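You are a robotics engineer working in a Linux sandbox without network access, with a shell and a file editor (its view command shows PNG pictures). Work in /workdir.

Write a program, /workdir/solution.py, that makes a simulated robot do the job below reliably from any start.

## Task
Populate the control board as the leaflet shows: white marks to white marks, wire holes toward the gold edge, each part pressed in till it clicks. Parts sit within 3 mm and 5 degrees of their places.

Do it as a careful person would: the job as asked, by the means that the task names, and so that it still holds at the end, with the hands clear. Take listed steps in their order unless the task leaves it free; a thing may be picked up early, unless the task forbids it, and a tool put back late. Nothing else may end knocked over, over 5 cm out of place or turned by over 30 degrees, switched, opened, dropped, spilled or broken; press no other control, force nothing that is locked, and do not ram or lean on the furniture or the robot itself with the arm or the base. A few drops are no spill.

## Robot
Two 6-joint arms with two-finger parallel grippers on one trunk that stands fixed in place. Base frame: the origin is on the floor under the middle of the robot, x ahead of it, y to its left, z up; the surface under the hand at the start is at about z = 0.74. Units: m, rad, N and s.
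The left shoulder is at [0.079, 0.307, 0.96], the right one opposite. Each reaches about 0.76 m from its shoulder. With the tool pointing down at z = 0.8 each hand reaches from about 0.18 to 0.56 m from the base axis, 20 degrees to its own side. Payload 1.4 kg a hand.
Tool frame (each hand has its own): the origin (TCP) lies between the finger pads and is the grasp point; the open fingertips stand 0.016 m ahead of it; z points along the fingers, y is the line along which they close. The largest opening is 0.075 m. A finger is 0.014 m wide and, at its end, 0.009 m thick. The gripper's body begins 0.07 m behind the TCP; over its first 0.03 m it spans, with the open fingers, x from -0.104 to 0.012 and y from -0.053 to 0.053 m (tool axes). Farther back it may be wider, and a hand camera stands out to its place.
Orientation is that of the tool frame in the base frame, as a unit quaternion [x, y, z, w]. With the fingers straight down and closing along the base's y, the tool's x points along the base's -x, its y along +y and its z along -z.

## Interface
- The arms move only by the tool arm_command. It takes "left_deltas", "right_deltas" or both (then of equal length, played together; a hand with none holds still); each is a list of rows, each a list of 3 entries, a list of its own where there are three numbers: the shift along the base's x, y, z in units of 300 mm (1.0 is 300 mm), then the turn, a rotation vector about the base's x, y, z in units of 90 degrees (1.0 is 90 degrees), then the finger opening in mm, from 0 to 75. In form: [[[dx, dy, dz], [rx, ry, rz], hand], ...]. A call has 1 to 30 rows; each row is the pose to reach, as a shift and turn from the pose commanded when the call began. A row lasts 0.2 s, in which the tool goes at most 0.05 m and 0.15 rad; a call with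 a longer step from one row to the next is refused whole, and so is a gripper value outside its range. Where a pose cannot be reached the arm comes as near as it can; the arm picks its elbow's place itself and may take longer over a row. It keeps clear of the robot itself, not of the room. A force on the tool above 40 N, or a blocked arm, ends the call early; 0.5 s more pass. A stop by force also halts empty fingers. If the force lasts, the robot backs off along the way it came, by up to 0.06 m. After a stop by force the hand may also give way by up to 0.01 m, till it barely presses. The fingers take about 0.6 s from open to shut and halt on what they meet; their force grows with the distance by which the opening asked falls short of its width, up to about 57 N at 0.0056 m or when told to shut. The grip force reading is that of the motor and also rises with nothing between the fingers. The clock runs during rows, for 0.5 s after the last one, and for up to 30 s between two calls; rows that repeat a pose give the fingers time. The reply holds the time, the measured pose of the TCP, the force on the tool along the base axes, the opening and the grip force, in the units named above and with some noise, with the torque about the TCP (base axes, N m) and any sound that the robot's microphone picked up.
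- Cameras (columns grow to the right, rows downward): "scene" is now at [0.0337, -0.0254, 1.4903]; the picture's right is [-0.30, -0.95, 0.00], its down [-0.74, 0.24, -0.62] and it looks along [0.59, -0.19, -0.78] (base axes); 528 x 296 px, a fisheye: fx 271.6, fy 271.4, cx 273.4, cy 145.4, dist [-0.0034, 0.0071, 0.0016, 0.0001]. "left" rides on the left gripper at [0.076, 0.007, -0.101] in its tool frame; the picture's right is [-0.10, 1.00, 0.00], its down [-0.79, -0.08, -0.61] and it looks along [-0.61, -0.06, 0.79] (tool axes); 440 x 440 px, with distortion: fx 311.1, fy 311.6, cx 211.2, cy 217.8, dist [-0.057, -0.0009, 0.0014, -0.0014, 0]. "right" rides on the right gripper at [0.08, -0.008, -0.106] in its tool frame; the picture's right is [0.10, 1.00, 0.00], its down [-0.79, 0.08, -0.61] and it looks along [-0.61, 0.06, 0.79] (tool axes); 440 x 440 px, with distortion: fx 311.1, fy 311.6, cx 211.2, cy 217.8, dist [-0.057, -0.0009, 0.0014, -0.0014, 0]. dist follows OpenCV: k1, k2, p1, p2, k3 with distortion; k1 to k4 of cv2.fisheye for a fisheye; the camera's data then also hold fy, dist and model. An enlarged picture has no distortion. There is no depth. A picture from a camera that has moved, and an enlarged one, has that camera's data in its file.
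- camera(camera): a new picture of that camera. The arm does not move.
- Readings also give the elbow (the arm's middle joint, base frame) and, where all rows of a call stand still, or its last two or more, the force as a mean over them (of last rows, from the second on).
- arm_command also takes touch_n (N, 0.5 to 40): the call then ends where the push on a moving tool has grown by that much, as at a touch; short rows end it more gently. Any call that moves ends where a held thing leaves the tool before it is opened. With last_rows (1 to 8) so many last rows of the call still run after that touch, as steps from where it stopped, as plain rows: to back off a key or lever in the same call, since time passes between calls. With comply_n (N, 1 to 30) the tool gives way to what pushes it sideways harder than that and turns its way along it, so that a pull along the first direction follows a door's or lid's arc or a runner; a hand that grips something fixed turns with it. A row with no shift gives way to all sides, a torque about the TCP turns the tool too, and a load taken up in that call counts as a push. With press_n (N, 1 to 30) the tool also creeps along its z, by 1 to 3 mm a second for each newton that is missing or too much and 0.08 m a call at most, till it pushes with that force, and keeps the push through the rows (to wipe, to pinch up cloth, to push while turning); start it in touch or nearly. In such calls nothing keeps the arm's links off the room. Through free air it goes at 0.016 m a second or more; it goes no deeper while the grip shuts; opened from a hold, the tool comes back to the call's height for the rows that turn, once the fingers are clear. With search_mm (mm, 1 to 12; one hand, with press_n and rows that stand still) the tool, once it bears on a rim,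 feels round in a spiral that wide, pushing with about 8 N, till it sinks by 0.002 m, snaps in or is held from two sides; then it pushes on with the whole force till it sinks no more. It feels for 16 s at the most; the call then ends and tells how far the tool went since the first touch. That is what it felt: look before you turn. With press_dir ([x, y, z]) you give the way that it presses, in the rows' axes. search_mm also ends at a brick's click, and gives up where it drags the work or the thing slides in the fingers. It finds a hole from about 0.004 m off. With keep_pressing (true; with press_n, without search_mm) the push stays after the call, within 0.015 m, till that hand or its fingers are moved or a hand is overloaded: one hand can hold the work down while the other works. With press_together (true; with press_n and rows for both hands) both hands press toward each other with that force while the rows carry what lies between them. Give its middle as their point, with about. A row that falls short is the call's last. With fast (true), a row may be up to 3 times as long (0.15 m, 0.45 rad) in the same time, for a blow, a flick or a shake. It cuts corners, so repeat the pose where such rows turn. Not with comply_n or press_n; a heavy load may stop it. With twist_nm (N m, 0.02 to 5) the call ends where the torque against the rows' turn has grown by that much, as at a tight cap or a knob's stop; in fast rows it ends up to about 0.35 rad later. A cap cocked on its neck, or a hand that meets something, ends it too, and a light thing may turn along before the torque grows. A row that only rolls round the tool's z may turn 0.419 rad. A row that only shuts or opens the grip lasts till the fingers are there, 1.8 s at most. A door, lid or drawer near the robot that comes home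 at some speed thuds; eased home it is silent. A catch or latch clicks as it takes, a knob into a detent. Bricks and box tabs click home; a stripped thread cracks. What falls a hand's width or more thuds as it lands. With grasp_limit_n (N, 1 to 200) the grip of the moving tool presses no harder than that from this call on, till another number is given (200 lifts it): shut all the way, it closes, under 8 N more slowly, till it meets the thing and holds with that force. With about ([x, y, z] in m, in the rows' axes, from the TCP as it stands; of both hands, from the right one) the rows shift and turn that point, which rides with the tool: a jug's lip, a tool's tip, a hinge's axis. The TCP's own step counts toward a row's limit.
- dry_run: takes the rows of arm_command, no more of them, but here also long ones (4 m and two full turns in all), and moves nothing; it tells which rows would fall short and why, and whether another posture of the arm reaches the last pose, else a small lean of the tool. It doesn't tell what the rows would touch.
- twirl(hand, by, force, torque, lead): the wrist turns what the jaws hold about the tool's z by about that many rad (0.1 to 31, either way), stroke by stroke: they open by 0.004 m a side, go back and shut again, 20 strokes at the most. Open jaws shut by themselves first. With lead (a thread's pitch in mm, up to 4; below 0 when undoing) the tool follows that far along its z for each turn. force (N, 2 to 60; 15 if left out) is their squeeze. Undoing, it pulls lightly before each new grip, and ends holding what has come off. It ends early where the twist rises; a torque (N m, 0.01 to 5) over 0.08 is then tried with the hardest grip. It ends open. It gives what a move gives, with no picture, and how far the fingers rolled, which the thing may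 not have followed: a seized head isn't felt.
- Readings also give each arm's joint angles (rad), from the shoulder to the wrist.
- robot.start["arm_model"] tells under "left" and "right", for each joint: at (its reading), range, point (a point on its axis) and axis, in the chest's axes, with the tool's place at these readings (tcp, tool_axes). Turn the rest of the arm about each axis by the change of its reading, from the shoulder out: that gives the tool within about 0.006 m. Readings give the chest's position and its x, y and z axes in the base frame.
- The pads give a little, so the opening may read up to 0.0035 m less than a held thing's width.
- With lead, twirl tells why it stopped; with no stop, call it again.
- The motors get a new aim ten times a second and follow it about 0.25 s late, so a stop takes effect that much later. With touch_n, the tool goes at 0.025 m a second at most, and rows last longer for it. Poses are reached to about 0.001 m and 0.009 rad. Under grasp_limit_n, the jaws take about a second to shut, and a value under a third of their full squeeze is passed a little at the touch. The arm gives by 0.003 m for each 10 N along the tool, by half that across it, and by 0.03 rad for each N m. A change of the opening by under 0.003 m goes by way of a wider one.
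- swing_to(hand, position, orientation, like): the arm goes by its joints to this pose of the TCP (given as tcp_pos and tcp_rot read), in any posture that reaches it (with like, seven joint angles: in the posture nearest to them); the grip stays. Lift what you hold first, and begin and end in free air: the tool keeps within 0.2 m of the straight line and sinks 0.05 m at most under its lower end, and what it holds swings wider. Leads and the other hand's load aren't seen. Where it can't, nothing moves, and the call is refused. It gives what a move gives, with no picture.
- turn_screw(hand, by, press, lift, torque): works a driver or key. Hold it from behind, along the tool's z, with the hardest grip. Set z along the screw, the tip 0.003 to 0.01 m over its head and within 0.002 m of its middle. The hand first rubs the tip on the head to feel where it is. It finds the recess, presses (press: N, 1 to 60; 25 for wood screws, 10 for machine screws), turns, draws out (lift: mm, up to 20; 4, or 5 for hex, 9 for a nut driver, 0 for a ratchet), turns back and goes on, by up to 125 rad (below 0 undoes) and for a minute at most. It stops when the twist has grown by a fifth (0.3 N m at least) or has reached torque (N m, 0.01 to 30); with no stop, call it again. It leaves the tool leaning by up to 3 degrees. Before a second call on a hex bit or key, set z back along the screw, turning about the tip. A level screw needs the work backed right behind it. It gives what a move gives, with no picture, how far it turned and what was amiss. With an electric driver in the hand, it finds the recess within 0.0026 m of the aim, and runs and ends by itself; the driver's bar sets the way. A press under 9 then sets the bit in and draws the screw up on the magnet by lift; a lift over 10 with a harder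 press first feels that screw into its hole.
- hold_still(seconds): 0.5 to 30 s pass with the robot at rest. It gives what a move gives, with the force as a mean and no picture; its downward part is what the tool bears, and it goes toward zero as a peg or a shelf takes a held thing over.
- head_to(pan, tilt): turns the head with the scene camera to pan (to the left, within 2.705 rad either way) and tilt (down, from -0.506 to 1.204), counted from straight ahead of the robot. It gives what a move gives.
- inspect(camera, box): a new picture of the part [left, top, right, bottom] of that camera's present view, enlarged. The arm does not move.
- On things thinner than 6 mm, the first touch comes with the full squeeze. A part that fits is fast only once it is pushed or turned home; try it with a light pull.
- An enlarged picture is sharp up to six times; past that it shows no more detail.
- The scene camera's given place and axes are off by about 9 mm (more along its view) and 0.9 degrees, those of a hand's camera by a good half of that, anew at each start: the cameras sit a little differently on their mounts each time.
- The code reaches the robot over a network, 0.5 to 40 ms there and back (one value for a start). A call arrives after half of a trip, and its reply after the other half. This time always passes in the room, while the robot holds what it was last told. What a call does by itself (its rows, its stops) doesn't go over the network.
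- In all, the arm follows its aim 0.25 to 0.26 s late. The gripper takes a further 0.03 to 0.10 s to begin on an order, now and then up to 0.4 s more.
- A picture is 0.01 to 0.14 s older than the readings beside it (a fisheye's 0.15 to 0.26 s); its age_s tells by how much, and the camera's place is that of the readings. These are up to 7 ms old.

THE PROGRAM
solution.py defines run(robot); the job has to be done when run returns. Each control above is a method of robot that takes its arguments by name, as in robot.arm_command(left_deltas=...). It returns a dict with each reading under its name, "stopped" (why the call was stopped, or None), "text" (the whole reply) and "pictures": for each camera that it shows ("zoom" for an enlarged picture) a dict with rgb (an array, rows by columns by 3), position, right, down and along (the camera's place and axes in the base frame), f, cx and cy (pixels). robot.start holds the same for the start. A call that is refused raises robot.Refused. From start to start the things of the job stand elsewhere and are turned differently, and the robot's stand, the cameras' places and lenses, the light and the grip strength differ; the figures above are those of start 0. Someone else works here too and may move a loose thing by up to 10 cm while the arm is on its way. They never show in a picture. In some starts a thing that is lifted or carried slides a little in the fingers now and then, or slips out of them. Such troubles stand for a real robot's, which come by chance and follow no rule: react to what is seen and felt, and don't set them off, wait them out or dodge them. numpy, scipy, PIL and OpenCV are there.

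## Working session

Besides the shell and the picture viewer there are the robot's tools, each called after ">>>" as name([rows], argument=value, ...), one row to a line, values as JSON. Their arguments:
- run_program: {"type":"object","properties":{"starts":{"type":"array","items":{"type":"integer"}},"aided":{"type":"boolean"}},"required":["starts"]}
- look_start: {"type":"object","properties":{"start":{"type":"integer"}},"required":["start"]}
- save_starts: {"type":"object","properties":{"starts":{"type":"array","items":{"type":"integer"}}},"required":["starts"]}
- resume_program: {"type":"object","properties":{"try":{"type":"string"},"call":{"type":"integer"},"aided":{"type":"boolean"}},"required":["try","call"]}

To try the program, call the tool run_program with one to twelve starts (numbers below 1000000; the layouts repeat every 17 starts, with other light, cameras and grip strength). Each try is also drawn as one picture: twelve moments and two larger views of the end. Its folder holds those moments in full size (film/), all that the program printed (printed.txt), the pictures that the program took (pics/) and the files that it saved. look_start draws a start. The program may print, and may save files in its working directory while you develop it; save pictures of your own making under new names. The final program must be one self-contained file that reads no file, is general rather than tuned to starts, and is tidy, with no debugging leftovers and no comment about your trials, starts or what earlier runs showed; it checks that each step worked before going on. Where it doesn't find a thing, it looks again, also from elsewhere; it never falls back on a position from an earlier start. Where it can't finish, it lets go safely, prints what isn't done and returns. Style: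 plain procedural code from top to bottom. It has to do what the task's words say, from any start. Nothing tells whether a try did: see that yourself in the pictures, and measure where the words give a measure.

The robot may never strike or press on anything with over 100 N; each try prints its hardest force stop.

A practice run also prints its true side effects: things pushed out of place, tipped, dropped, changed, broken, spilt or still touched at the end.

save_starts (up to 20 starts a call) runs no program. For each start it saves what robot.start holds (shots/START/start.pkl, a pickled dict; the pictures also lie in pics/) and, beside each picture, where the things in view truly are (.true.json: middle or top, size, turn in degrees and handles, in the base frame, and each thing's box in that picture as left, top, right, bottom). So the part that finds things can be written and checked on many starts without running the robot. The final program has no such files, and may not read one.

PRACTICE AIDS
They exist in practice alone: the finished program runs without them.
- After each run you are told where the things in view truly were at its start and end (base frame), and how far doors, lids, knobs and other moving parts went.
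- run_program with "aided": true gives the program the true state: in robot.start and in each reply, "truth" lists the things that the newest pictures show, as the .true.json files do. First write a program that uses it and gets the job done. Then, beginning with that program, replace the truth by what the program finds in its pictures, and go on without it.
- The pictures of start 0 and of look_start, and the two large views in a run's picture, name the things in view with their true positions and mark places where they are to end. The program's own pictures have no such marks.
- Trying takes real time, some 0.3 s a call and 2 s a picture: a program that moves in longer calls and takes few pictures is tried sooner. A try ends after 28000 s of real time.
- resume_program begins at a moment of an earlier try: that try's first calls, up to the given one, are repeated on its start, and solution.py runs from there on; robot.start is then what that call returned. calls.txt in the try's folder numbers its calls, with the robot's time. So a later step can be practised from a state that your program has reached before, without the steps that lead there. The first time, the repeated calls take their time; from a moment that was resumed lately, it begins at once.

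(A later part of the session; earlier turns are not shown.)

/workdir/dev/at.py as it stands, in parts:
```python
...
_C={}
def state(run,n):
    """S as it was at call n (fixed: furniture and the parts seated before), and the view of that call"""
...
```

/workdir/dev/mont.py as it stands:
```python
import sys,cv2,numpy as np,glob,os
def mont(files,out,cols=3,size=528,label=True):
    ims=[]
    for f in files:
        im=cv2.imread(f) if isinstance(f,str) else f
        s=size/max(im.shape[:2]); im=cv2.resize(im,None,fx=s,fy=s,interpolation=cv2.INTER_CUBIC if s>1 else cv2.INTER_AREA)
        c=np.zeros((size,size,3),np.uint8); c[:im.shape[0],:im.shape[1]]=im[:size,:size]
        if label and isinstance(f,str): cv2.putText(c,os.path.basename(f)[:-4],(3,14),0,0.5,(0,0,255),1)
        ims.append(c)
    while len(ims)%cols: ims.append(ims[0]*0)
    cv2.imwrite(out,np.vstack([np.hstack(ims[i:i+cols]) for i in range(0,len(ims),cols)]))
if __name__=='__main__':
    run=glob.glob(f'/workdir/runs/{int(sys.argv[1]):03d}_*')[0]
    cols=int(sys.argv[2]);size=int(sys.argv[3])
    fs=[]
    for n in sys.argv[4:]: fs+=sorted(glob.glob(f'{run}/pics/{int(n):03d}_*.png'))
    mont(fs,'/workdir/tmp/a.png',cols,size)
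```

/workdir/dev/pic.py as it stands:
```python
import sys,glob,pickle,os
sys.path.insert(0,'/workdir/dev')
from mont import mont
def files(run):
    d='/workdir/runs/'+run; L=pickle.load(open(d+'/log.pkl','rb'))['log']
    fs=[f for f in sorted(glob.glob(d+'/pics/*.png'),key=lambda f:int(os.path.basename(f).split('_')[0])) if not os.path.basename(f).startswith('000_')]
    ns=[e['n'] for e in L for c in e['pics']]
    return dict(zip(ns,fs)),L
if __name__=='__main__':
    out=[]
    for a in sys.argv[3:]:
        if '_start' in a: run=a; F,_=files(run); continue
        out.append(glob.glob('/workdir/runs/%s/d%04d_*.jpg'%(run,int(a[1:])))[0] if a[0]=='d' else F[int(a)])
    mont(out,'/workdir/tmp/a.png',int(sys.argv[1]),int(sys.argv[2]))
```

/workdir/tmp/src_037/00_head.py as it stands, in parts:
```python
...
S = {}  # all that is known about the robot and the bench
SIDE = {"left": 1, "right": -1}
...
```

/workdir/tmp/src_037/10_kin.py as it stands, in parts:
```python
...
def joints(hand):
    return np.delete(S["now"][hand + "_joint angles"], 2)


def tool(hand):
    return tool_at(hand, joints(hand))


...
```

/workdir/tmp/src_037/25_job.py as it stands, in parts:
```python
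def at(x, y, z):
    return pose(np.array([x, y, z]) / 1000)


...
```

>>> run_program(starts=[63,64,65,66,67,69,70,71,73,74,75,76])

```text
start 63: the program ran to its end; ended at 975 s after 636 calls; force stops 0; side effects: none; picture: runs/039_start63/film.png
truly, at the start (base frame, m): long chip middle [0.517, 0.082, 0.745], turned 54.0 degrees; short chip middle [0.425, 0.175, 0.745], turned -149.0 degrees; round blue capacitor middle [0.38, -0.31, 0.767], turned -144.0 degrees; round blue capacitor middle [0.38, -0.36, 0.767], turned -144.0 degrees; round blue capacitor middle [0.38, -0.41, 0.767], turned -144.0 degrees; black plug-in relay middle [0.445, 0.331, 0.755], turned 88.0 degrees; orange plug-in relay middle [0.42, 0.248, 0.755], turned 68.0 degrees; black plug-in relay middle [0.354, 0.209, 0.755], turned 95.0 degrees; red plug-in fuse middle [0.233, -0.279, 0.743], turned 159.0 degrees; yellow plug-in fuse middle [0.398, -0.256, 0.743], turned -45.0 degrees; purple plug-in fuse middle [0.267, -0.469, 0.743], turned 83.0 degrees; green terminal plug middle [0.478, -0.432, 0.751], turned 119.0 degrees; grey terminal plug middle [0.22, -0.439, 0.751], turned -163.0 degrees; white spacer middle [0.461, -0.27, 0.754], turned 90.0 degrees; white spacer middle [0.482, -0.202, 0.754], turned -92.0 degrees; display module middle [0.262, 0.098, 0.745], turned 8.0 degrees
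truly, at the end (base frame, m): short chip middle [0.34, -0.102, 0.762], turned -90.0 degrees; round blue capacitor middle [0.288, 0.008, 0.766], turned -90.0 degrees; round blue capacitor middle [0.288, -0.12, 0.767], turned -90.0 degrees; round blue capacitor middle [0.288, -0.056, 0.767], turned -90.0 degrees; black plug-in relay middle [0.398, -0.117, 0.772], turned -90.0 degrees; orange plug-in relay middle [0.398, -0.071, 0.772], turned -90.0 degrees; orange plug-in relay middle [0.398, -0.026, 0.772], turned 90.0 degrees; black plug-in relay middle [0.397, 0.02, 0.772], turned 90.0 degrees; red plug-in fuse middle [0.328, -0.179, 0.767], turned 90.0 degrees; green terminal plug middle [0.406, -0.175, 0.768], turned -90.0 degrees; grey terminal plug middle [0.366, -0.175, 0.767], turned -90.0 degrees; white spacer middle [0.34, -0.054, 0.77], turned -167.0 degrees; white spacer middle [0.34, 0.03, 0.77], turned -14.0 degrees; display module middle [0.34, -0.012, 0.783], turned -90.0 degrees

start 64: the program ran to its end; ended at 1040 s after 663 calls; force stops 0; side effects: none; picture: runs/039_start64/film.png
truly, at the start (base frame, m): long chip middle [0.323, 0.312, 0.745], turned 54.0 degrees; short chip middle [0.313, 0.431, 0.745], turned 53.0 degrees; round blue capacitor middle [0.43, -0.11, 0.767], turned -144.0 degrees; round blue capacitor middle [0.43, -0.16, 0.767], turned -144.0 degrees; round blue capacitor middle [0.43, -0.21, 0.767], turned -144.0 degrees; black plug-in relay middle [0.455, 0.488, 0.755], turned 19.0 degrees; orange plug-in relay middle [0.572, 0.291, 0.755], turned -82.0 degrees; orange plug-in relay middle [0.562, 0.175, 0.755], turned 151.0 degrees; black plug-in relay middle [0.271, 0.298, 0.755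], turned -73.0 degrees; yellow plug-in fuse middle [0.505, 0.144, 0.743], turned -115.0 degrees; green terminal plug middle [0.488, -0.053, 0.751], turned -1.0 degrees; grey terminal plug middle [0.373, -0.126, 0.751], turned -108.0 degrees; display module middle [0.44, 0.367, 0.745], turned -12.0 degrees
truly, at the end (base frame, m): short chip middle [0.39, 0.098, 0.762], turned -90.0 degrees; round blue capacitor middle [0.338, 0.143, 0.767], turned -90.0 degrees; round blue capacitor middle [0.338, 0.079, 0.767], turned -90.0 degrees; round blue capacitor middle [0.338, 0.207, 0.767], turned -90.0 degrees; black plug-in relay middle [0.448, 0.221, 0.772], turned -90.0 degrees; orange plug-in relay middle [0.448, 0.128, 0.772], turned 90.0 degrees; orange plug-in relay middle [0.448, 0.174, 0.772], turned -90.0 degrees; black plug-in relay middle [0.448, 0.082, 0.772], turned -90.0 degrees; yellow plug-in fuse middle [0.351, 0.021, 0.767], turned 90.0 degrees; purple plug-in fuse middle [0.324, 0.021, 0.767], turned 90.0 degrees; green terminal plug middle [0.456, 0.024, 0.768], turned -90.0 degrees; white spacer middle [0.39, 0.146, 0.77], turned 29.0 degrees; white spacer middle [0.39, 0.23, 0.77], turned 24.0 degrees; display module middle [0.39, 0.188, 0.783], turned -90.0 degrees

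start 65: the program ran to its end; ended at 1208 s after 723 calls; force stops 0; side effects: none; picture: runs/039_start65/film.png
truly, at the start (base frame, m): long chip middle [0.42, 0.342, 0.745], turned 2.0 degrees; short chip middle [0.436, 0.121, 0.745], turned 116.0 degrees; round blue capacitor middle [0.43, -0.31, 0.767], turned -144.0 degrees; round blue capacitor middle [0.43, -0.36, 0.767], turned -144.0 degrees; round blue capacitor middle [0.43, -0.41, 0.767], turned -144.0 degrees; black plug-in relay middle [0.29, 0.194, 0.755], turned 44.0 degrees; orange plug-in relay middle [0.322, 0.1, 0.755], turned 109.0 degrees; orange plug-in relay middle [0.407, 0.249, 0.755], turned 54.0 degrees; black plug-in relay middle [0.276, -0.01, 0.755], turned 81.0 degrees; red plug-in fuse middle [0.516, -0.249, 0.743], turned -53.0 degrees; yellow plug-in fuse middle [0.614, -0.08, 0.743], turned 148.0 degrees; green terminal plug middle [0.472, -0.275, 0.751], turned -91.0 degrees; grey terminal plug middle [0.552, -0.086, 0.751], turned 42.0 degrees; white spacer middle [0.267, 0.097, 0.754], turned 105.0 degrees; white spacer middle [0.434, -0.248, 0.754], turned 126.0 degrees; display module middle [0.298, 0.283, 0.745], turned -103.0 degrees
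truly, at the end (base frame, m): short chip middle [0.39, -0.101, 0.761], turned -90.0 degrees; round blue capacitor middle [0.338, -0.12, 0.766], turned -90.0 degrees; round blue capacitor middle [0.338, -0.056, 0.767], turned -90.0 degrees; round blue capacitor middle [0.338, 0.008, 0.766], turned -90.0 degrees; black plug-in relay middle [0.448, -0.118, 0.772], turned 90.0 degrees; orange plug-in relay middle [0.448, -0.026, 0.772], turned 90.0 degrees; orange plug-in relay middle [0.448, -0.072, 0.772], turned 90.0 degrees; black plug-in relay middle [0.448, 0.021, 0.772], turned 90.0 degrees; red plug-in fuse middle [0.378, -0.179, 0.767], turned 90.0 degrees; purple plug-in fuse middle [0.324, -0.179, 0.767], turned 90.0 degrees; green terminal plug middle [0.456, -0.175, 0.768], turned -90.0 degrees; grey terminal plug middle [0.416, -0.176, 0.767], turned -90.0 degrees; white spacer middle [0.39, 0.03, 0.77], turned 165.0 degrees; white spacer middle [0.39, -0.054, 0.77], turned -114.0 degrees; display module middle [0.39, -0.012, 0.783], turned 90.0 degrees

start 66: the program ran to its end; ended at 1287 s after 759 calls; force stops 0; side effects: none; picture: runs/039_start66/film.png
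truly, at the start (base frame, m): long chip middle [0.583, 0.354, 0.745], turned 23.0 degrees; short chip middle [0.608, 0.123, 0.745], turned 47.0 degrees; round blue capacitor middle [0.48, -0.26, 0.767], turned -144.0 degrees; round blue capacitor middle [0.48, -0.31, 0.767], turned -144.0 degrees; round blue capacitor middle [0.48, -0.36, 0.767], turned -144.0 degrees; black plug-in relay middle [0.399, 0.451, 0.755], turned 42.0 degrees; orange plug-in relay middle [0.558, 0.255, 0.755], turned 62.0 degrees; orange plug-in relay middle [0.349, 0.349, 0.755], turned 85.0 degrees; black plug-in relay middle [0.316, 0.108, 0.755], turned -66.0 degrees; green terminal plug middle [0.672, -0.101, 0.751], turned 124.0 degrees; grey terminal plug middle [0.306, -0.348, 0.751], turned -21.0 degrees; white spacer middle [0.484, 0.144, 0.754], turned -144.0 degrees; display module middle [0.419, 0.261, 0.745], turned 172.0 degrees
truly, at the end (base frame, m): short chip middle [0.44, -0.052, 0.762], turned -90.0 degrees; round blue capacitor middle [0.388, 0.057, 0.766], turned -90.0 degrees; round blue capacitor middle [0.388, -0.071, 0.766], turned -90.0 degrees; round blue capacitor middle [0.388, -0.007, 0.767], turned -90.0 degrees; black plug-in relay middle [0.497, -0.068, 0.772], turned 91.0 degrees; orange plug-in relay middle [0.498, 0.024, 0.772], turned 90.0 degrees; orange plug-in relay middle [0.498, -0.022, 0.772], turned -89.0 degrees; black plug-in relay middle [0.497, 0.07, 0.772], turned -90.0 degrees; yellow plug-in fuse middle [0.401, -0.129, 0.767], turned 90.0 degrees; green terminal plug middle [0.506, -0.126, 0.768], turned -90.0 degrees; white spacer middle [0.44, 0.08, 0.77], turned 96.0 degrees; white spacer middle [0.44, -0.004, 0.77], turned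 110.0 degrees; display module middle [0.44, 0.038, 0.783], turned 90.0 degrees

start 67: the program ran to its end; ended at 1153 s after 726 calls; force stops 0; side effects: none; picture: runs/039_start67/film.png
truly, at the start (base frame, m): long chip middle [0.51, 0.385, 0.745], turned 7.0 degrees; short chip middle [0.393, 0.3, 0.745], turned 124.0 degrees; round blue capacitor middle [0.48, -0.26, 0.767], turned -144.0 degrees; round blue capacitor middle [0.48, -0.31, 0.767], turned -144.0 degrees; round blue capacitor middle [0.48, -0.36, 0.767], turned -144.0 degrees; black plug-in relay middle [0.634, 0.058, 0.755], turned 178.0 degrees; orange plug-in relay middle [0.396, 0.155, 0.755], turned -179.0 degrees; orange plug-in relay middle [0.402, 0.226, 0.755], turned -76.0 degrees; black plug-in relay middle [0.415, 0.363, 0.755], turned -62.0 degrees; red plug-in fuse middle [0.647, -0.375, 0.743], turned 43.0 degrees; yellow plug-in fuse middle [0.604, 0.008, 0.743], turned 76.0 degrees; purple plug-in fuse middle [0.483, -0.409, 0.743], turned -56.0 degrees; green terminal plug middle [0.64, -0.174, 0.751], turned 115.0 degrees; grey terminal plug middle [0.571, -0.203, 0.751], turned -105.0 degrees; white spacer middle [0.53, -0.21, 0.754], turned -62.0 degrees; white spacer middle [0.57, 0.064, 0.754], turned 57.0 degrees
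truly, at the end (base frame, m): short chip middle [0.44, -0.051, 0.762], turned -89.0 degrees; round blue capacitor middle [0.388, 0.058, 0.768], turned -90.0 degrees; round blue capacitor middle [0.388, -0.07, 0.766], turned -90.0 degrees; round blue capacitor middle [0.388, -0.006, 0.767], turned -90.0 degrees; black plug-in relay middle [0.498, -0.067, 0.772], turned 90.0 degrees; orange plug-in relay middle [0.497, 0.025, 0.772], turned -90.0 degrees; orange plug-in relay middle [0.498, -0.022, 0.772], turned -89.0 degrees; black plug-in relay middle [0.498, 0.07, 0.772], turned -90.0 degrees; yellow plug-in fuse middle [0.401, -0.128, 0.767], turned 90.0 degrees; green terminal plug middle [0.506, -0.126, 0.768], turned -90.0 degrees; grey terminal plug middle [0.466, -0.125, 0.768], turned -90.0 degrees; white spacer middle [0.44, 0.08, 0.77], turned 29.0 degrees; white spacer middle [0.44, -0.004, 0.77], turned -3.0 degrees; display module middle [0.44, 0.038, 0.783], turned -90.0 degrees

start 69: the program ran to its end; ended at 1092 s after 694 calls; force stops 0; side effects: none; picture: runs/039_start69/film.png
truly, at the start (base frame, m): long chip middle [0.53, 0.379, 0.745], turned -142.0 degrees; short chip middle [0.45, 0.243, 0.745], turned -149.0 degrees; round blue capacitor middle [0.48, -0.16, 0.767], turned -144.0 degrees; round blue capacitor middle [0.48, -0.21, 0.767], turned -144.0 degrees; round blue capacitor middle [0.48, -0.26, 0.767], turned -144.0 degrees; black plug-in relay middle [0.409, 0.305, 0.755], turned 15.0 degrees; orange plug-in relay middle [0.462, 0.311, 0.755], turned -162.0 degrees; orange plug-in relay middle [0.507, 0.222, 0.755], turned 20.0 degrees; black plug-in relay middle [0.552, 0.435, 0.755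], turned -13.0 degrees; purple plug-in fuse middle [0.348, -0.392, 0.743], turned -151.0 degrees; green terminal plug middle [0.624, -0.228, 0.751], turned -125.0 degrees; white spacer middle [0.481, 0.374, 0.754], turned -159.0 degrees; white spacer middle [0.602, 0.024, 0.754], turned -32.0 degrees; display module middle [0.603, 0.232, 0.745], turned 7.0 degrees
truly, at the end (base frame, m): long chip middle [0.44, 0.138, 0.763], turned -90.0 degrees; short chip middle [0.44, 0.049, 0.761], turned -90.0 degrees; round blue capacitor middle [0.388, 0.158, 0.767], turned -90.0 degrees; round blue capacitor middle [0.388, 0.03, 0.767], turned -90.0 degrees; round blue capacitor middle [0.388, 0.094, 0.767], turned -90.0 degrees; black plug-in relay middle [0.497, 0.17, 0.772], turned 90.0 degrees; orange plug-in relay middle [0.498, 0.124, 0.772], turned 90.0 degrees; orange plug-in relay middle [0.498, 0.078, 0.772], turned -91.0 degrees; black plug-in relay middle [0.498, 0.033, 0.772], turned -90.0 degrees; red plug-in fuse middle [0.428, -0.029, 0.767], turned 90.0 degrees; yellow plug-in fuse middle [0.401, -0.028, 0.767], turned 90.0 degrees; purple plug-in fuse middle [0.374, -0.029, 0.767], turned 90.0 degrees; green terminal plug middle [0.506, -0.025, 0.767], turned -90.0 degrees; grey terminal plug middle [0.466, -0.025, 0.768], turned -90.0 degrees; white spacer middle [0.44, 0.18, 0.77], turned 65.0 degrees; display module middle [0.44, 0.138, 0.783], turned -89.0 degrees

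start 70: the program ran to its end; ended at 1110 s after 674 calls; force stops 0; side effects: none; picture: runs/039_start70/film.png
truly, at the start (base frame, m): long chip middle [0.559, 0.241, 0.745], turned -89.0 degrees; short chip middle [0.263, 0.441, 0.745], turned -18.0 degrees; round blue capacitor middle [0.43, -0.21, 0.767], turned -144.0 degrees; round blue capacitor middle [0.43, -0.26, 0.767], turned -144.0 degrees; round blue capacitor middle [0.43, -0.31, 0.767], turned -144.0 degrees; black plug-in relay middle [0.412, 0.38, 0.755], turned 41.0 degrees; orange plug-in relay middle [0.279, 0.278, 0.755], turned 55.0 degrees; orange plug-in relay middle [0.664, 0.228, 0.755], turned -60.0 degrees; black plug-in relay middle [0.302, 0.366, 0.755], turned 34.0 degrees; red plug-in fuse middle [0.354, -0.16, 0.743], turned 97.0 degrees; yellow plug-in fuse middle [0.29, -0.169, 0.743], turned 77.0 degrees; purple plug-in fuse middle [0.56, 0.002, 0.743], turned 53.0 degrees; green terminal plug middle [0.543, -0.138, 0.751], turned 105.0 degrees; grey terminal plug middle [0.442, -0.376, 0.751], turned 9.0 degrees; white spacer middle [0.574, -0.219, 0.754], turned -127.0 degrees; white spacer middle [0.522, 0.088, 0.754], turned 43.0 degrees
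truly, at the end (base frame, m): long chip middle [0.39, 0.088, 0.762], turned -90.0 degrees; short chip middle [0.39, -0.001, 0.762], turned -90.0 degrees; round blue capacitor middle [0.338, 0.108, 0.767], turned -90.0 degrees; round blue capacitor middle [0.338, -0.02, 0.767], turned -90.0 degrees; round blue capacitor middle [0.338, 0.044, 0.767], turned -90.0 degrees; black plug-in relay middle [0.447, 0.12, 0.772], turned 90.0 degrees; orange plug-in relay middle [0.448, 0.075, 0.772], turned 90.0 degrees; orange plug-in relay middle [0.448, 0.027, 0.773], turned -89.0 degrees; black plug-in relay middle [0.447, -0.018, 0.772], turned -90.0 degrees; purple plug-in fuse middle [0.324, -0.079, 0.767], turned 90.0 degrees; green terminal plug middle [0.456, -0.075, 0.768], turned -90.0 degrees; grey terminal plug middle [0.416, -0.075, 0.768], turned -90.0 degrees; white spacer middle [0.39, 0.046, 0.77], turned 53.0 degrees; white spacer middle [0.39, 0.13, 0.77], turned 43.0 degrees; display module middle [0.39, 0.088, 0.783], turned -90.0 degrees

start 71: the program ran to its end; ended at 1070 s after 684 calls; force stops 0; side effects: none; picture: runs/039_start71/film.png
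truly, at the start (base frame, m): long chip middle [0.348, 0.223, 0.745], turned -39.0 degrees; short chip middle [0.349, 0.393, 0.745], turned 177.0 degrees; round blue capacitor middle [0.48, -0.21, 0.767], turned -144.0 degrees; round blue capacitor middle [0.48, -0.26, 0.767], turned -144.0 degrees; round blue capacitor middle [0.48, -0.31, 0.767], turned -144.0 degrees; black plug-in relay middle [0.662, 0.138, 0.755], turned 72.0 degrees; orange plug-in relay middle [0.52, 0.28, 0.755], turned 111.0 degrees; orange plug-in relay middle [0.583, 0.123, 0.755], turned 120.0 degrees; black plug-in relay middle [0.602, -0.048, 0.755], turned 1.0 degrees; red plug-in fuse middle [0.411, -0.413, 0.743], turned -173.0 degrees; yellow plug-in fuse middle [0.427, -0.175, 0.743], turned -98.0 degrees; purple plug-in fuse middle [0.349, -0.429, 0.743], turned -151.0 degrees; green terminal plug middle [0.64, -0.22, 0.751], turned 95.0 degrees; grey terminal plug middle [0.517, -0.369, 0.751], turned -47.0 degrees; white spacer middle [0.65, -0.153, 0.754], turned -93.0 degrees; white spacer middle [0.519, -0.165, 0.754], turned -106.0 degrees
truly, at the end (base frame, m): long chip middle [0.44, 0.088, 0.763], turned -90.0 degrees; short chip middle [0.44, -0.003, 0.761], turned -89.0 degrees; round blue capacitor middle [0.388, -0.021, 0.766], turned -90.0 degrees; round blue capacitor middle [0.388, 0.043, 0.766], turned -90.0 degrees; round blue capacitor middle [0.388, 0.107, 0.767], turned -90.0 degrees; black plug-in relay middle [0.497, 0.119, 0.772], turned 90.0 degrees; orange plug-in relay middle [0.498, 0.073, 0.772], turned 90.0 degrees; orange plug-in relay middle [0.498, 0.028, 0.772], turned 90.0 degrees; black plug-in relay middle [0.498, -0.018, 0.772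], turned 90.0 degrees; yellow plug-in fuse middle [0.401, -0.08, 0.767], turned 90.0 degrees; green terminal plug middle [0.506, -0.077, 0.768], turned -90.0 degrees; grey terminal plug middle [0.466, -0.077, 0.768], turned -90.0 degrees; white spacer middle [0.44, 0.046, 0.77], turned -47.0 degrees; white spacer middle [0.44, 0.13, 0.77], turned -61.0 degrees; display module middle [0.44, 0.088, 0.783], turned 90.0 degrees

start 73: the program ran to its end; ended at 1142 s after 699 calls; force stops 0; side effects: none; picture: runs/039_start73/film.png
truly, at the start (base frame, m): long chip middle [0.33, 0.318, 0.745], turned 79.0 degrees; short chip middle [0.283, 0.283, 0.745], turned 129.0 degrees; round blue capacitor middle [0.43, -0.16, 0.767], turned -144.0 degrees; round blue capacitor middle [0.43, -0.21, 0.767], turned -144.0 degrees; round blue capacitor middle [0.43, -0.26, 0.767], turned -144.0 degrees; black plug-in relay middle [0.454, 0.253, 0.755], turned -150.0 degrees; orange plug-in relay middle [0.472, 0.337, 0.755], turned -127.0 degrees; orange plug-in relay middle [0.377, 0.262, 0.755], turned -46.0 degrees; black plug-in relay middle [0.426, 0.392, 0.755], turned -100.0 degrees; red plug-in fuse middle [0.617, -0.197, 0.743], turned -46.0 degrees; yellow plug-in fuse middle [0.299, -0.313, 0.743], turned -37.0 degrees; purple plug-in fuse middle [0.257, -0.175, 0.743], turned -25.0 degrees; green terminal plug middle [0.263, -0.108, 0.751], turned -25.0 degrees; grey terminal plug middle [0.566, -0.074, 0.751], turned 31.0 degrees; white spacer middle [0.379, -0.133, 0.754], turned 135.0 degrees; white spacer middle [0.522, -0.11, 0.754], turned 118.0 degrees
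truly, at the end (base frame, m): long chip middle [0.39, 0.138, 0.762], turned -91.0 degrees; short chip middle [0.39, 0.048, 0.762], turned -90.0 degrees; round blue capacitor middle [0.338, 0.03, 0.766], turned -90.0 degrees; round blue capacitor middle [0.338, 0.094, 0.766], turned -90.0 degrees; round blue capacitor middle [0.338, 0.158, 0.767], turned -90.0 degrees; black plug-in relay middle [0.448, 0.032, 0.772], turned 90.0 degrees; orange plug-in relay middle [0.448, 0.124, 0.772], turned 90.0 degrees; orange plug-in relay middle [0.448, 0.078, 0.772], turned -90.0 degrees; black plug-in relay middle [0.448, 0.171, 0.772], turned 90.0 degrees; red plug-in fuse middle [0.378, -0.029, 0.767], turned 90.0 degrees; yellow plug-in fuse middle [0.351, -0.029, 0.767], turned 90.0 degrees; green terminal plug middle [0.456, -0.026, 0.768], turned -90.0 degrees; grey terminal plug middle [0.416, -0.026, 0.768], turned -90.0 degrees; white spacer middle [0.39, 0.18, 0.77], turned -47.0 degrees; display module middle [0.39, 0.138, 0.783], turned -90.0 degrees

start 74: the program ran to its end; ended at 1088 s after 691 calls; force stops 0; side effects: none; picture: runs/039_start74/film.png
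truly, at the start (base frame, m): long chip middle [0.429, 0.459, 0.745], turned -145.0 degrees; short chip middle [0.261, 0.429, 0.745], turned -34.0 degrees; round blue capacitor middle [0.38, -0.11, 0.767], turned -144.0 degrees; round blue capacitor middle [0.38, -0.16, 0.767], turned -144.0 degrees; round blue capacitor middle [0.38, -0.21, 0.767], turned -144.0 degrees; black plug-in relay middle [0.244, 0.322, 0.755], turned -75.0 degrees; orange plug-in relay middle [0.537, 0.507, 0.755], turned 77.0 degrees; orange plug-in relay middle [0.639, 0.35, 0.755], turned -122.0 degrees; black plug-in relay middle [0.545, 0.227, 0.755], turned 7.0 degrees; red plug-in fuse middle [0.223, -0.067, 0.743], turned -165.0 degrees; yellow plug-in fuse middle [0.205, 0.006, 0.743], turned 100.0 degrees; purple plug-in fuse middle [0.247, -0.202, 0.743], turned -61.0 degrees; green terminal plug middle [0.536, -0.001, 0.751], turned -86.0 degrees; grey terminal plug middle [0.218, -0.246, 0.751], turned -81.0 degrees; white spacer middle [0.392, -0.065, 0.754], turned -77.0 degrees; white spacer middle [0.421, -0.251, 0.754], turned 81.0 degrees
truly, at the end (base frame, m): short chip middle [0.34, 0.097, 0.762], turned -90.0 degrees; round blue capacitor middle [0.288, 0.207, 0.767], turned -90.0 degrees; round blue capacitor middle [0.288, 0.079, 0.767], turned -90.0 degrees; round blue capacitor middle [0.288, 0.143, 0.767], turned -90.0 degrees; black plug-in relay middle [0.398, 0.081, 0.772], turned -90.0 degrees; orange plug-in relay middle [0.398, 0.173, 0.772], turned 90.0 degrees; orange plug-in relay middle [0.397, 0.128, 0.772], turned -90.0 degrees; black plug-in relay middle [0.397, 0.22, 0.772], turned -90.0 degrees; yellow plug-in fuse middle [0.301, 0.02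, 0.767], turned 90.0 degrees; green terminal plug middle [0.406, 0.024, 0.767], turned -90.0 degrees; grey terminal plug middle [0.366, 0.024, 0.768], turned -90.0 degrees; white spacer middle [0.34, 0.23, 0.77], turned 119.0 degrees; white spacer middle [0.34, 0.146, 0.77], turned -174.0 degrees; display module middle [0.34, 0.188, 0.783], turned 90.0 degrees

start 75: the program ran to its end; ended at 1157 s after 708 calls; force stops 0; side effects: none; picture: runs/039_start75/film.png
truly, at the start (base frame, m): long chip middle [0.458, 0.326, 0.745], turned -180.0 degrees; short chip middle [0.536, 0.28, 0.745], turned 95.0 degrees; round blue capacitor middle [0.48, -0.26, 0.767], turned -144.0 degrees; round blue capacitor middle [0.48, -0.31, 0.767], turned -144.0 degrees; round blue capacitor middle [0.48, -0.36, 0.767], turned -144.0 degrees; orange plug-in relay middle [0.323, 0.016, 0.755], turned -62.0 degrees; orange plug-in relay middle [0.634, -0.124, 0.755], turned 95.0 degrees; black plug-in relay middle [0.392, 0.227, 0.755], turned -178.0 degrees; red plug-in fuse middle [0.626, -0.223, 0.743], turned 78.0 degrees; yellow plug-in fuse middle [0.429, -0.23, 0.743], turned 110.0 degrees; purple plug-in fuse middle [0.574, -0.1, 0.743], turned 107.0 degrees; green terminal plug middle [0.576, -0.337, 0.751], turned -158.0 degrees; grey terminal plug middle [0.594, -0.151, 0.751], turned -14.0 degrees; white spacer middle [0.625, -0.311, 0.754], turned -178.0 degrees; white spacer middle [0.588, -0.189, 0.754], turned 123.0 degrees; display module middle [0.601, 0.038, 0.745], turned -68.0 degrees
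truly, at the end (base frame, m): long chip middle [0.44, 0.038, 0.762], turned -90.0 degrees; short chip middle [0.44, -0.052, 0.761], turned -90.0 degrees; round blue capacitor middle [0.388, -0.071, 0.767], turned -90.0 degrees; round blue capacitor middle [0.388, -0.007, 0.767], turned -90.0 degrees; round blue capacitor middle [0.388, 0.057, 0.767], turned -90.0 degrees; black plug-in relay middle [0.497, -0.068, 0.772], turned 90.0 degrees; orange plug-in relay middle [0.497, 0.024, 0.772], turned -91.0 degrees; orange plug-in relay middle [0.497, -0.022, 0.772], turned 90.0 degrees; black plug-in relay middle [0.498, 0.07, 0.772], turned 90.0 degrees; red plug-in fuse middle [0.428, -0.129, 0.767], turned 90.0 degrees; yellow plug-in fuse middle [0.401, -0.13, 0.767], turned 90.0 degrees; purple plug-in fuse middle [0.374, -0.129, 0.767], turned 91.0 degrees; green terminal plug middle [0.506, -0.126, 0.768], turned -90.0 degrees; grey terminal plug middle [0.466, -0.126, 0.767], turned -90.0 degrees; white spacer middle [0.44, -0.004, 0.77], turned -146.0 degrees; white spacer middle [0.44, 0.08, 0.77], turned 166.0 degrees

start 76: the program ran to its end; ended at 2211 s after 1104 calls; force stops 0; side effects: none; picture: runs/039_start76/film.png
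truly, at the start (base frame, m): long chip middle [0.654, 0.113, 0.745], turned -1.0 degrees; short chip middle [0.401, 0.349, 0.745], turned 88.0 degrees; round blue capacitor middle [0.53, -0.11, 0.767], turned -144.0 degrees; round blue capacitor middle [0.53, -0.16, 0.767], turned -144.0 degrees; round blue capacitor middle [0.53, -0.21, 0.767], turned -144.0 degrees; black plug-in relay middle [0.416, 0.42, 0.755], turned -152.0 degrees; orange plug-in relay middle [0.59, 0.517, 0.755], turned -154.0 degrees; orange plug-in relay middle [0.465, 0.459, 0.755], turned -168.0 degrees; black plug-in relay middle [0.518, 0.357, 0.755], turned -164.0 degrees; yellow plug-in fuse middle [0.628, -0.24, 0.743], turned 63.0 degrees; purple plug-in fuse middle [0.628, 0.056, 0.743], turned 1.0 degrees; green terminal plug middle [0.474, -0.214, 0.751], turned 150.0 degrees; grey terminal plug middle [0.493, -0.269, 0.751], turned -15.0 degrees; white spacer middle [0.551, -0.062, 0.754], turned 116.0 degrees; white spacer middle [0.373, -0.055, 0.754], turned -143.0 degrees; display module middle [0.549, 0.415, 0.745], turned -168.0 degrees
truly, at the end (base frame, m): long chip middle [0.49, 0.189, 0.763], turned -90.0 degrees; short chip middle [0.49, 0.098, 0.762], turned -90.0 degrees; round blue capacitor middle [0.438, 0.081, 0.767], turned -90.0 degrees; round blue capacitor middle [0.438, 0.208, 0.766], turned -90.0 degrees; round blue capacitor middle [0.438, 0.144, 0.768], turned -90.0 degrees; black plug-in relay middle [0.548, 0.22, 0.772], turned -90.0 degrees; orange plug-in relay middle [0.548, 0.128, 0.772], turned 90.0 degrees; orange plug-in relay middle [0.548, 0.175, 0.772], turned -90.0 degrees; black plug-in relay middle [0.548, 0.083, 0.772], turned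 -90.0 degrees; purple plug-in fuse middle [0.424, 0.021, 0.767], turned 90.0 degrees; green terminal plug middle [0.556, 0.024, 0.768], turned -91.0 degrees; display module middle [0.549, 0.415, 0.745], turned -168.0 degrees
FAILED spacer
Not done: the spacer is not seated at left pin.
Not done: the spacer is not seated at right pin.
Not done: the display is not seated at right pin.
```

```bash
cd /workdir; python3 dev/sum.py 039 | cut -c1-260; n=$(grep "===== spacer" runs/039_start76/dbg.txt | head -1 | cut -d' ' -f1); awk -v n=$n '$1>=n' runs/039_start76/dbg.txt | grep -vE "board|elsewhere|   fallen" | cut -c1-150 | head -64
```

```text
039_start63 17 blarel@292:wiggle1 redfus@331:wiggle1,slid2 | 
039_start64 17 lonchi@61:wiggle1,thumb1 cap@162:wiggle1,thumb1 cap@199:layover2 yelfus@402:wiggle1 | 
039_start65 17 shochi@82:wiggle1,survey1,thumb1,closer1 cap@195:layover2 cap@247:layover2 | 
039_start66 17 lonchi@60:slid1 cap@135:wiggle1,thumb1 orarel@313:wiggle1 purfus@509:wiggle1 greplu@607:survey2,closer2 | 
039_start67 17 cap@120:wiggle1 blarel@294:wiggle1,entered8 yelfus@426:pivot2 | 
039_start69 17 lonchi@57:wiggle1 cap@117:wiggle1 cap@182:layover2 dis@653:survey1 | 
039_start70 17 lonchi@60:wiggle1 cap@107:layover2 cap@187:layover2 orarel@287:slid1,lowscore1 purfus@454:survey1 | 
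039_start71 17 cap@157:layover2 purfus@467:wiggle1 | 
039_start73 17 cap@147:layover2 cap@204:layover2 redfus@364:entered7 | 
039_start74 17 lonchi@61:wiggle1,thumb1 purfus@478:survey1,drag1 | 
039_start75 17 lonchi@61:survey1,closer1 shochi@117:wiggle1,thumb1 cap@200:layover2 cap@251:slid1 | 
039_start76 15 cap@115:LOST1,stop1,survey5,layover3,closer4,elsewhere1 cap@229:wiggle1,survey18,closer4,elsewhere14 greplu@718:survey1,closer1,drag1 greplu@759:nosight2 spa@791:noclick1,LOST1,wiggle1,stop12,survey28,entered7,elsewhere14 | FAILED spacer
Not done: the spacer is not seated at left pin.
Not done: the spacer is not seated at right pin.
Not done: the display is not seated at right pin.
791 left clicked=True
791 ===== spacer
794 choice left cost=0.00 tilt=-0.03 width=12.00 at=[-117.2 -175.4   -1.6]
798 seen spacer score=0.93 shift=[0.7 0.2 0.4] yaw=0
800 down miss=[-2.5  4.1 -1.  -0.1 -0.3  0.4] height=9.40 spare=10
801 shut gap=10.80 width=12.00
805 grasp score=0.74 change=[-3.7 15.5  0.3  0.9  0.5  0.3]
811       ! None stopped in row 6 (left hand): the arm was blocked (hand on something outside); the commanded pose is now the measured one []
812 entered miss=[-58.3 -12.   12.1] tilt=-0.89
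814       ! None stopped in row 7 (left hand): the arm was blocked (hand on something outside); the commanded pose is now the measured one []
816       ! None stopped in row 18 (left hand): the arm was blocked (hand on something outside); the commanded pose is now the measured one []
816 entered miss=[-74.3 -14.7  17.5] tilt=-0.89
819       ! None stopped in row 1 (left hand): the arm was blocked (hand on something outside); the commanded pose is now the measured one []
820 entered miss=[-59.  -11.9  11.1] tilt=-0.89
822       ! None stopped in row 7 (left hand): the arm was blocked (hand on something outside); the commanded pose is now the measured one []
824       ! None stopped in row 18 (left hand): the arm was blocked (hand on something outside); the commanded pose is now the measured one []
824 entered miss=[-81.3 -15.2  19.9] tilt=-0.89
826       ! None stopped in row 7 (left hand): the arm was blocked (hand on something outside); the commanded pose is now the measured one []
828       ! None stopped in row 18 (left hand): the arm was blocked (hand on something outside); the commanded pose is now the measured one []
828 entered miss=[-80.6 -15.2  19.7] tilt=-0.89
830       ! None stopped in row 7 (left hand): the arm was blocked (hand on something outside); the commanded pose is now the measured one []
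832       ! None stopped in row 16 (left hand): the arm was blocked (hand on something outside); the commanded pose is now the measured one []
832 entered miss=[-75.3 -14.6  17.6] tilt=-0.89
834       ! None stopped in row 7 (left hand): the arm was blocked (hand on something outside); the commanded pose is now the measured one []
836       ! None stopped in row 17 (left hand): the arm was blocked (hand on something outside); the commanded pose is now the measured one []
836 entered miss=[-77.  -14.5  17.9] tilt=-0.89
837 pressed force=5 miss=[-41.4 218.3 -51.3 -57.9 -11.9  10.9] felt=[-9.4 -1.3 15.3]
838 pressed force=12 miss=[-41.3 218.3 -50.3 -57.9 -11.9  10.2] felt=[-6.1 -2.  22.6]
839 eased miss=[-47.2 221.6 -54.6 -59.1 -13.5  13. ] felt=[-0.5 -0.7  5.9]
842 wiggle travel=2.95
843 pressed force=5 miss=[-35.9 215.2 -48.9 -57.4 -11.9  11.1] felt=[-7.  -1.4 16.4]
844 pressed force=12 miss=[-35.7 218.1 -48.8 -57.9 -11.8  10. ] felt=[-6.2 -1.8 22.1]
845 eased miss=[-42.7 221.5 -54.  -59.1 -13.6  12.8] felt=[1.  0.1 6.1]
848 left clicked=False
848 LOST
858 survey []
862 survey [('spacer', 0.74)]
863 choice left cost=0.00 tilt=-0.00 width=12.00 at=[ -0.4 149.2  -1.6]
866 seen spacer score=0.68 shift=[-4.4 -7.3 -0.1] yaw=0
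868 down miss=[-0.7 -1.1  2.8  1.  -0.1  5.4] height=9.40 spare=10
878 survey []
882 survey [('spacer', 0.73)]
883 choice left cost=0.30 tilt=-20.00 width=12.00 at=[ -0.5 149.1  -1.6]
886 seen spacer score=0.44 shift=[-7.3 -3.5 -0.2] yaw=0
896 survey []
900 survey [('spacer', 0.72)]
901 choice left cost=0.30 tilt=-19.99 width=12.00 at=[  0.6 148.   -1.6]
904 seen spacer score=0.47 shift=[-6.6  0.2  0.2] yaw=0
914 survey []
918 survey [('spacer', 0.72)]
919 choice left cost=0.30 tilt=20.00 width=12.00 at=[  0.1 148.8  -1.6]
922 seen spacer score=0.69 shift=[-0.3 -0.2  0.2] yaw=0
924 down miss=[ 3.5  0.6  1.1 -0.4  0.7 -0.3] height=9.40 spare=10
925 shut gap=0.00 width=12.00
936 survey []
940 survey [('spacer', 0.7)]
941 choice left cost=0.30 tilt=-20.00 width=12.00 at=[ -0.  147.9  -1.6]
944 seen spacer score=0.47 shift=[-6.7  0.5  0.1] yaw=0
954 survey []
958 survey [('spacer', 0.73)]
959 choice left cost=0.30 tilt=-20.00 width=12.00 at=[ -0.5 149.   -1.6]
962 seen spacer score=0.48 shift=[-4.6 -0.8 -0.1] yaw=0
972 survey []
976 survey [('spacer', 0.78)]
```

```bash
cd /workdir; cat > dev/tr.py <<'E'
import sys
exec(open('/workdir/dev/at.py').read())
run=sys.argv[1]; np.set_printoptions(precision=2,suppress=True,linewidth=220)
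for n in range(int(sys.argv[2]),int(sys.argv[3])+1):
    d=_C[run][0] if run in _C else None
    state(run,n) if d is None else None
    L=_C[run][0]['log']; e=L[n-1]
    if 'left_tcp_pos' not in e: print(n,e['name']); continue
    S['now']=e
    for h in SIDE: S[h].update(e['arms'][h])
    hs=[h for h in SIDE if h+'_deltas' in e['args']] or ['left']; h=hs[0]; T=tool(h)
    print(n,e['name'][:4],h,len(e['args'].get(h+'_deltas',[])),'tcp',np.round(T[:3,3]*1e3),'z',T[:3,2],'x',T[:3,0],'q',joints(h),'F',e[h+'_ft_force'],e[h+'_finger_gap'],(e.get('stopped') or '')[:40],e.get('heard') or '')
E
python3 dev/tr.py 039_start76 799 816; python3 dev/pic.py 4 400 039_start76 d798 804 d805 d866
```

```text
799 arm_ left 4 tcp [-118. -175.   32.] z [ 0.  0. -1.] x [0.87 0.49 0.  ] q [ 0.95  0.94  1.23  0.98  1.59 -1.7 ] F [-0.1, -0.3, 1.1] 0.0223  
800 arm_ left 6 tcp [-116. -175.   10.] z [-0. -0. -1.] x [ 0.87  0.49 -0.01] q [ 0.94  0.98  1.24  0.93  1.58 -1.7 ] F [0.5, 0.1, 0.8] 0.0223  
801 arm_ left 1 tcp [-116. -175.    9.] z [-0.  0. -1.] x [ 0.87  0.49 -0.  ] q [ 0.94  0.98  1.24  0.93  1.58 -1.7 ] F [-1.8, 2.7, 2.4] 0.0108  
802 arm_ left 6 tcp [-116. -175.   39.] z [-0.01  0.   -1.  ] x [ 0.87  0.49 -0.  ] q [ 0.94  0.94  1.2   1.02  1.58 -1.69] F [-0.1, -0.7, -0.9] 0.0108  
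803 arm_ left 17 tcp [ -1. 109.  40.] z [ 0.  0. -1.] x [0. 1. 0.] q [ 0.27  0.84  1.39  0.93  1.59 -1.31] F [-2.5, 0.6, 0.5] 0.0107  
804 inspect
805 inspect
806 arm_ left 25 tcp [-16. 151.  41.] z [-0.01  0.01 -1.  ] x [0.57 0.82 0.  ] q [ 0.17  0.67  1.69  0.81  1.6  -2.01] F [-3.4, -0.3, 1.1] 0.0107  
807 arm_ left 25 tcp [-76. 111.  39.] z [-0.01  0.02 -1.  ] x [-0.9  -0.43 -0.  ] q [0.14 0.69 1.67 0.81 1.61 0.57] F [-1.3, -0.5, 0.3] 0.0102  
808 arm_ left 25 tcp [-57.  96.  38.] z [-0.23 -0.02 -0.97] x [ 0.03 -1.    0.02] q [0.09 0.79 1.51 1.08 1.55 1.68] F [-10.6, -2.7, 3.8] 0.0102  
809 arm_ left 2 tcp [-56.  96.  38.] z [-0.22 -0.03 -0.98] x [-0.04 -1.    0.04] q [0.09 0.8  1.49 1.08 1.54 1.6 ] F [-9.9, -2.9, 2.5] 0.0102  
810 arm_ left 7 tcp [-54.  98.  37.] z [-0.21 -0.02 -0.98] x [-0.05 -1.    0.03] q [0.09 0.8  1.5  1.06 1.55 1.59] F [-14.1, -3.7, 9.0] 0.0102  
811 arm_ left 7 tcp [-79.  96.  44.] z [-0.3  -0.04 -0.95] x [-0.07 -1.    0.06] q [0.09 0.8  1.51 1.16 1.52 1.56] F [-2.6, -0.1, -0.2] 0.0102 stopped in row 6 (left hand): the arm wa 
812 arm_ left 24 tcp [-56.  99.  37.] z [-0.21 -0.02 -0.98] x [-0.05 -1.    0.03] q [0.09 0.8  1.5  1.06 1.55 1.59] F [-10.5, -0.2, 14.0] 0.0102  
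813 arm_ left 8 tcp [-56.  98.  37.] z [-0.2  -0.02 -0.98] x [-0.05 -1.    0.03] q [0.09 0.79 1.51 1.05 1.55 1.59] F [-9.5, -1.6, 11.1] 0.0102  
814 arm_ left 7 tcp [-70.  95.  42.] z [-0.27 -0.04 -0.96] x [-0.06 -1.    0.05] q [0.09 0.8  1.5  1.12 1.53 1.57] F [0.2, -0.5, 0.7] 0.0102 stopped in row 7 (left hand): the arm wa 
815 arm_ left 8 tcp [-56.  98.  37.] z [-0.21 -0.02 -0.98] x [-0.04 -1.    0.03] q [0.09 0.8  1.51 1.06 1.55 1.6 ] F [-10.4, -1.8, 10.3] 0.0102  
816 arm_ left 18 tcp [-71.  96.  42.] z [-0.27 -0.04 -0.96] x [-0.06 -1.    0.05] q [0.09 0.8  1.51 1.13 1.53 1.58] F [-0.5, -0.5, 0.1] 0.0102 stopped in row 18 (left hand): the arm w 
```

View /workdir/runs/039_start76/film.png

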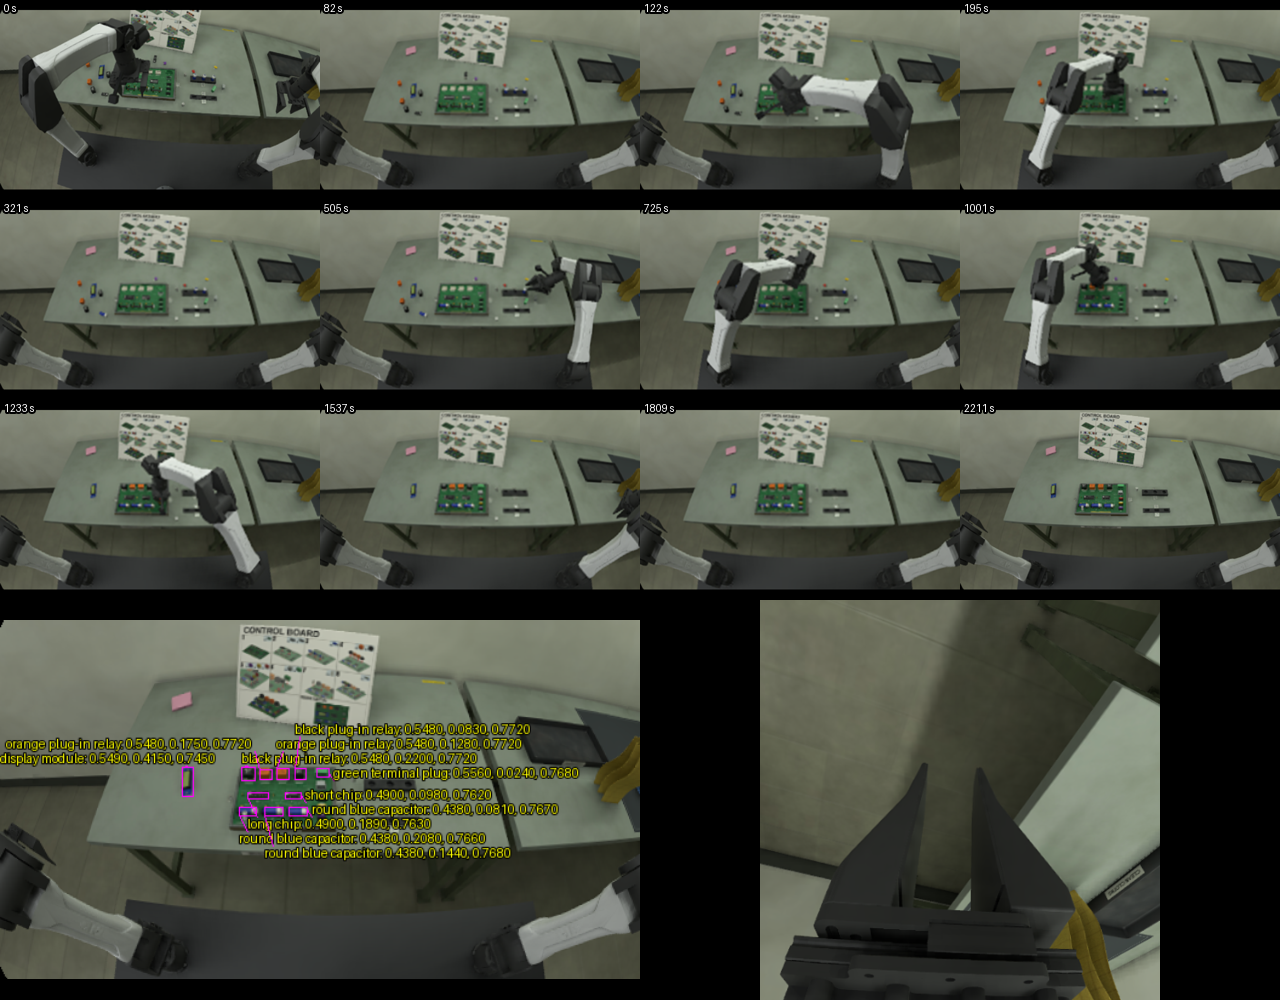

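```bash
cd /workdir; awk '$1>=115 && $1<=420' runs/039_start76/dbg.txt | grep -vE "board|   fallen|pressed|eased|down" | cut -c1-140 | head -80
```

```text
115 left clicked=True
115 ===== capacitor
118 choice right cost=3.87 tilt=35.00 width=18.00 at=[  40.2 -230.6   11.1]
122 seen capacitor score=0.84 shift=[ 0.3  1.  -0.2] yaw=0
127 shut gap=16.30 width=18.00
135 layover (np.int64(23), np.int64(0), np.int64(21))
138 choice left cost=1.27 tilt=-10.00 width=18.00 at=[-100.   200.    -6.9]
141 seen capacitor score=0.89 shift=[ 0.8  1.  -2.6] yaw=0.18
146 shut gap=16.70 width=18.00
149       ! None stopped in row 8 (left hand): the held thing left the tool; the commanded pose is now the measured one []
149 layover None
149 LOST
159 survey [('green plug', 0.8), ('capacitor', 0.79), ('grey plug', 0.73)]
165 closer capacitor score=0.51 at=[-96.1 203.9   6.3] up=[ 0.2 -0.4 -0.9] fallen=True
171 closer grey plug score=0.67 at=[-107.6  179.3   -4.2] up=[0.5 0.8 0.4] fallen=True
171 survey [('capacitor', 0.79)]
178 closer capacitor score=0.52 at=[-117.   197.5   15. ] up=[-0.5  0.9  0.1] fallen=True
178 survey []
182 survey [('capacitor', 0.87)]
189 closer capacitor score=0.51 at=[-99.9 206.    6.3] up=[ 0.  -0.4 -0.9] fallen=True
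189 survey [('capacitor', 0.78)]
189 elsewhere at=[-70. 140. -16.] missing=[]
191 choice right cost=3.87 tilt=34.99 width=18.00 at=[  40.2 -280.6   11.1]
195 seen capacitor score=0.85 shift=[ 0.2  1.2 -0. ] yaw=0
201 shut gap=16.50 width=18.00
207 layover (np.int64(202), np.int64(1), np.int64(22))
208 choice right cost=3.17 tilt=-45.00 width=18.00 at=[ 160.  -420.    -6.9]
211 seen capacitor score=0.81 shift=[5.5 2.2 1.8] yaw=0.45
215 shut gap=16.40 width=18.00
219 grasp score=0.74 change=[-4.3 15.6 -5.5  0.5 -0.3 -0.6]
224 entered miss=[-1.4  0.8 10.8] tilt=-45.89
226       ! snap stopped in row 4 (right hand): the arm was blocked (hand on something outside); the commanded pose is now the measured one 
229 left clicked=True
229 ===== capacitor
230 choice right cost=2.78 tilt=40.01 width=18.00 at=[  40.2 -330.7   11.1]
234 seen capacitor score=0.86 shift=[-0.1 -3.2 -0.6] yaw=0
246 survey [('green plug', 0.8), ('capacitor', 0.79), ('grey plug', 0.72)]
252 closer capacitor score=0.56 at=[-96.5 193.8  18.2] up=[-0.1  1.   0.1] fallen=True
258 closer grey plug score=0.65 at=[-106.9  177.1   -3.9] up=[0.5 0.8 0.4] fallen=True
258 survey [('capacitor', 0.79)]
265 closer capacitor score=0.53 at=[-116.1  196.1   16. ] up=[-0.6  0.8  0. ] fallen=True
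265 survey []
269 survey []
269 elsewhere at=[  70. -280.  -16.] missing=['capacitor']
273 survey []
273 elsewhere at=[  70. -420.  -16.] missing=['capacitor']
276 survey []
276 elsewhere at=[ -70. -280.  -16.] missing=['capacitor']
280 survey []
280 elsewhere at=[ -70. -420.  -16.] missing=['capacitor']
283 survey []
283 elsewhere at=[ 210. -280.  -16.] missing=['capacitor']
286 survey []
286 elsewhere at=[ 210. -420.  -16.] missing=['capacitor']
291 survey []
291 elsewhere at=[  70. -140.  -16.] missing=['capacitor']
298 survey []
298 elsewhere at=[ -70. -140.  -16.] missing=['capacitor']
304 survey []
304 elsewhere at=[ 210. -140.  -16.] missing=['capacitor']
311 survey []
311 elsewhere at=[ 70.   0. -16.] missing=['capacitor']
315 survey []
315 elsewhere at=[-70.   0. -16.] missing=['capacitor']
318 survey []
318 elsewhere at=[210.   0. -16.] missing=['capacitor']
323 survey []
323 elsewhere at=[ 70. 140. -16.] missing=['capacitor']
327 survey [('capacitor', 0.88)]
334 closer capacitor score=0.51 at=[-99.1 206.7   6.3] up=[ 0.  -0.4 -0.9] fallen=True
334 survey [('capacitor', 0.78)]
334 elsewhere at=[-70. 140. -16.] missing=[]
336 choice right cost=3.87 tilt=35.00 width=18.00 at=[  40.2 -330.7   11.1]
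340 seen capacitor score=0.85 shift=[ 1.2 -0.6 -0.3] yaw=0
343 shut gap=16.40 width=18.00
350 layover (np.int64(201), np.int64(1), np.int64(22))
351 choice right cost=1.50 tilt=-35.00 width=18.00 at=[ 160.  -420.    -6.9]
354 seen capacitor score=0.84 shift=[ 8.2  1.6 -0.5] yaw=0.63
357 shut gap=16.20 width=18.00
361 grasp score=0.74 change=[ 4.5 75.5  3.4 -0.2 -0.2 -2.6]
```

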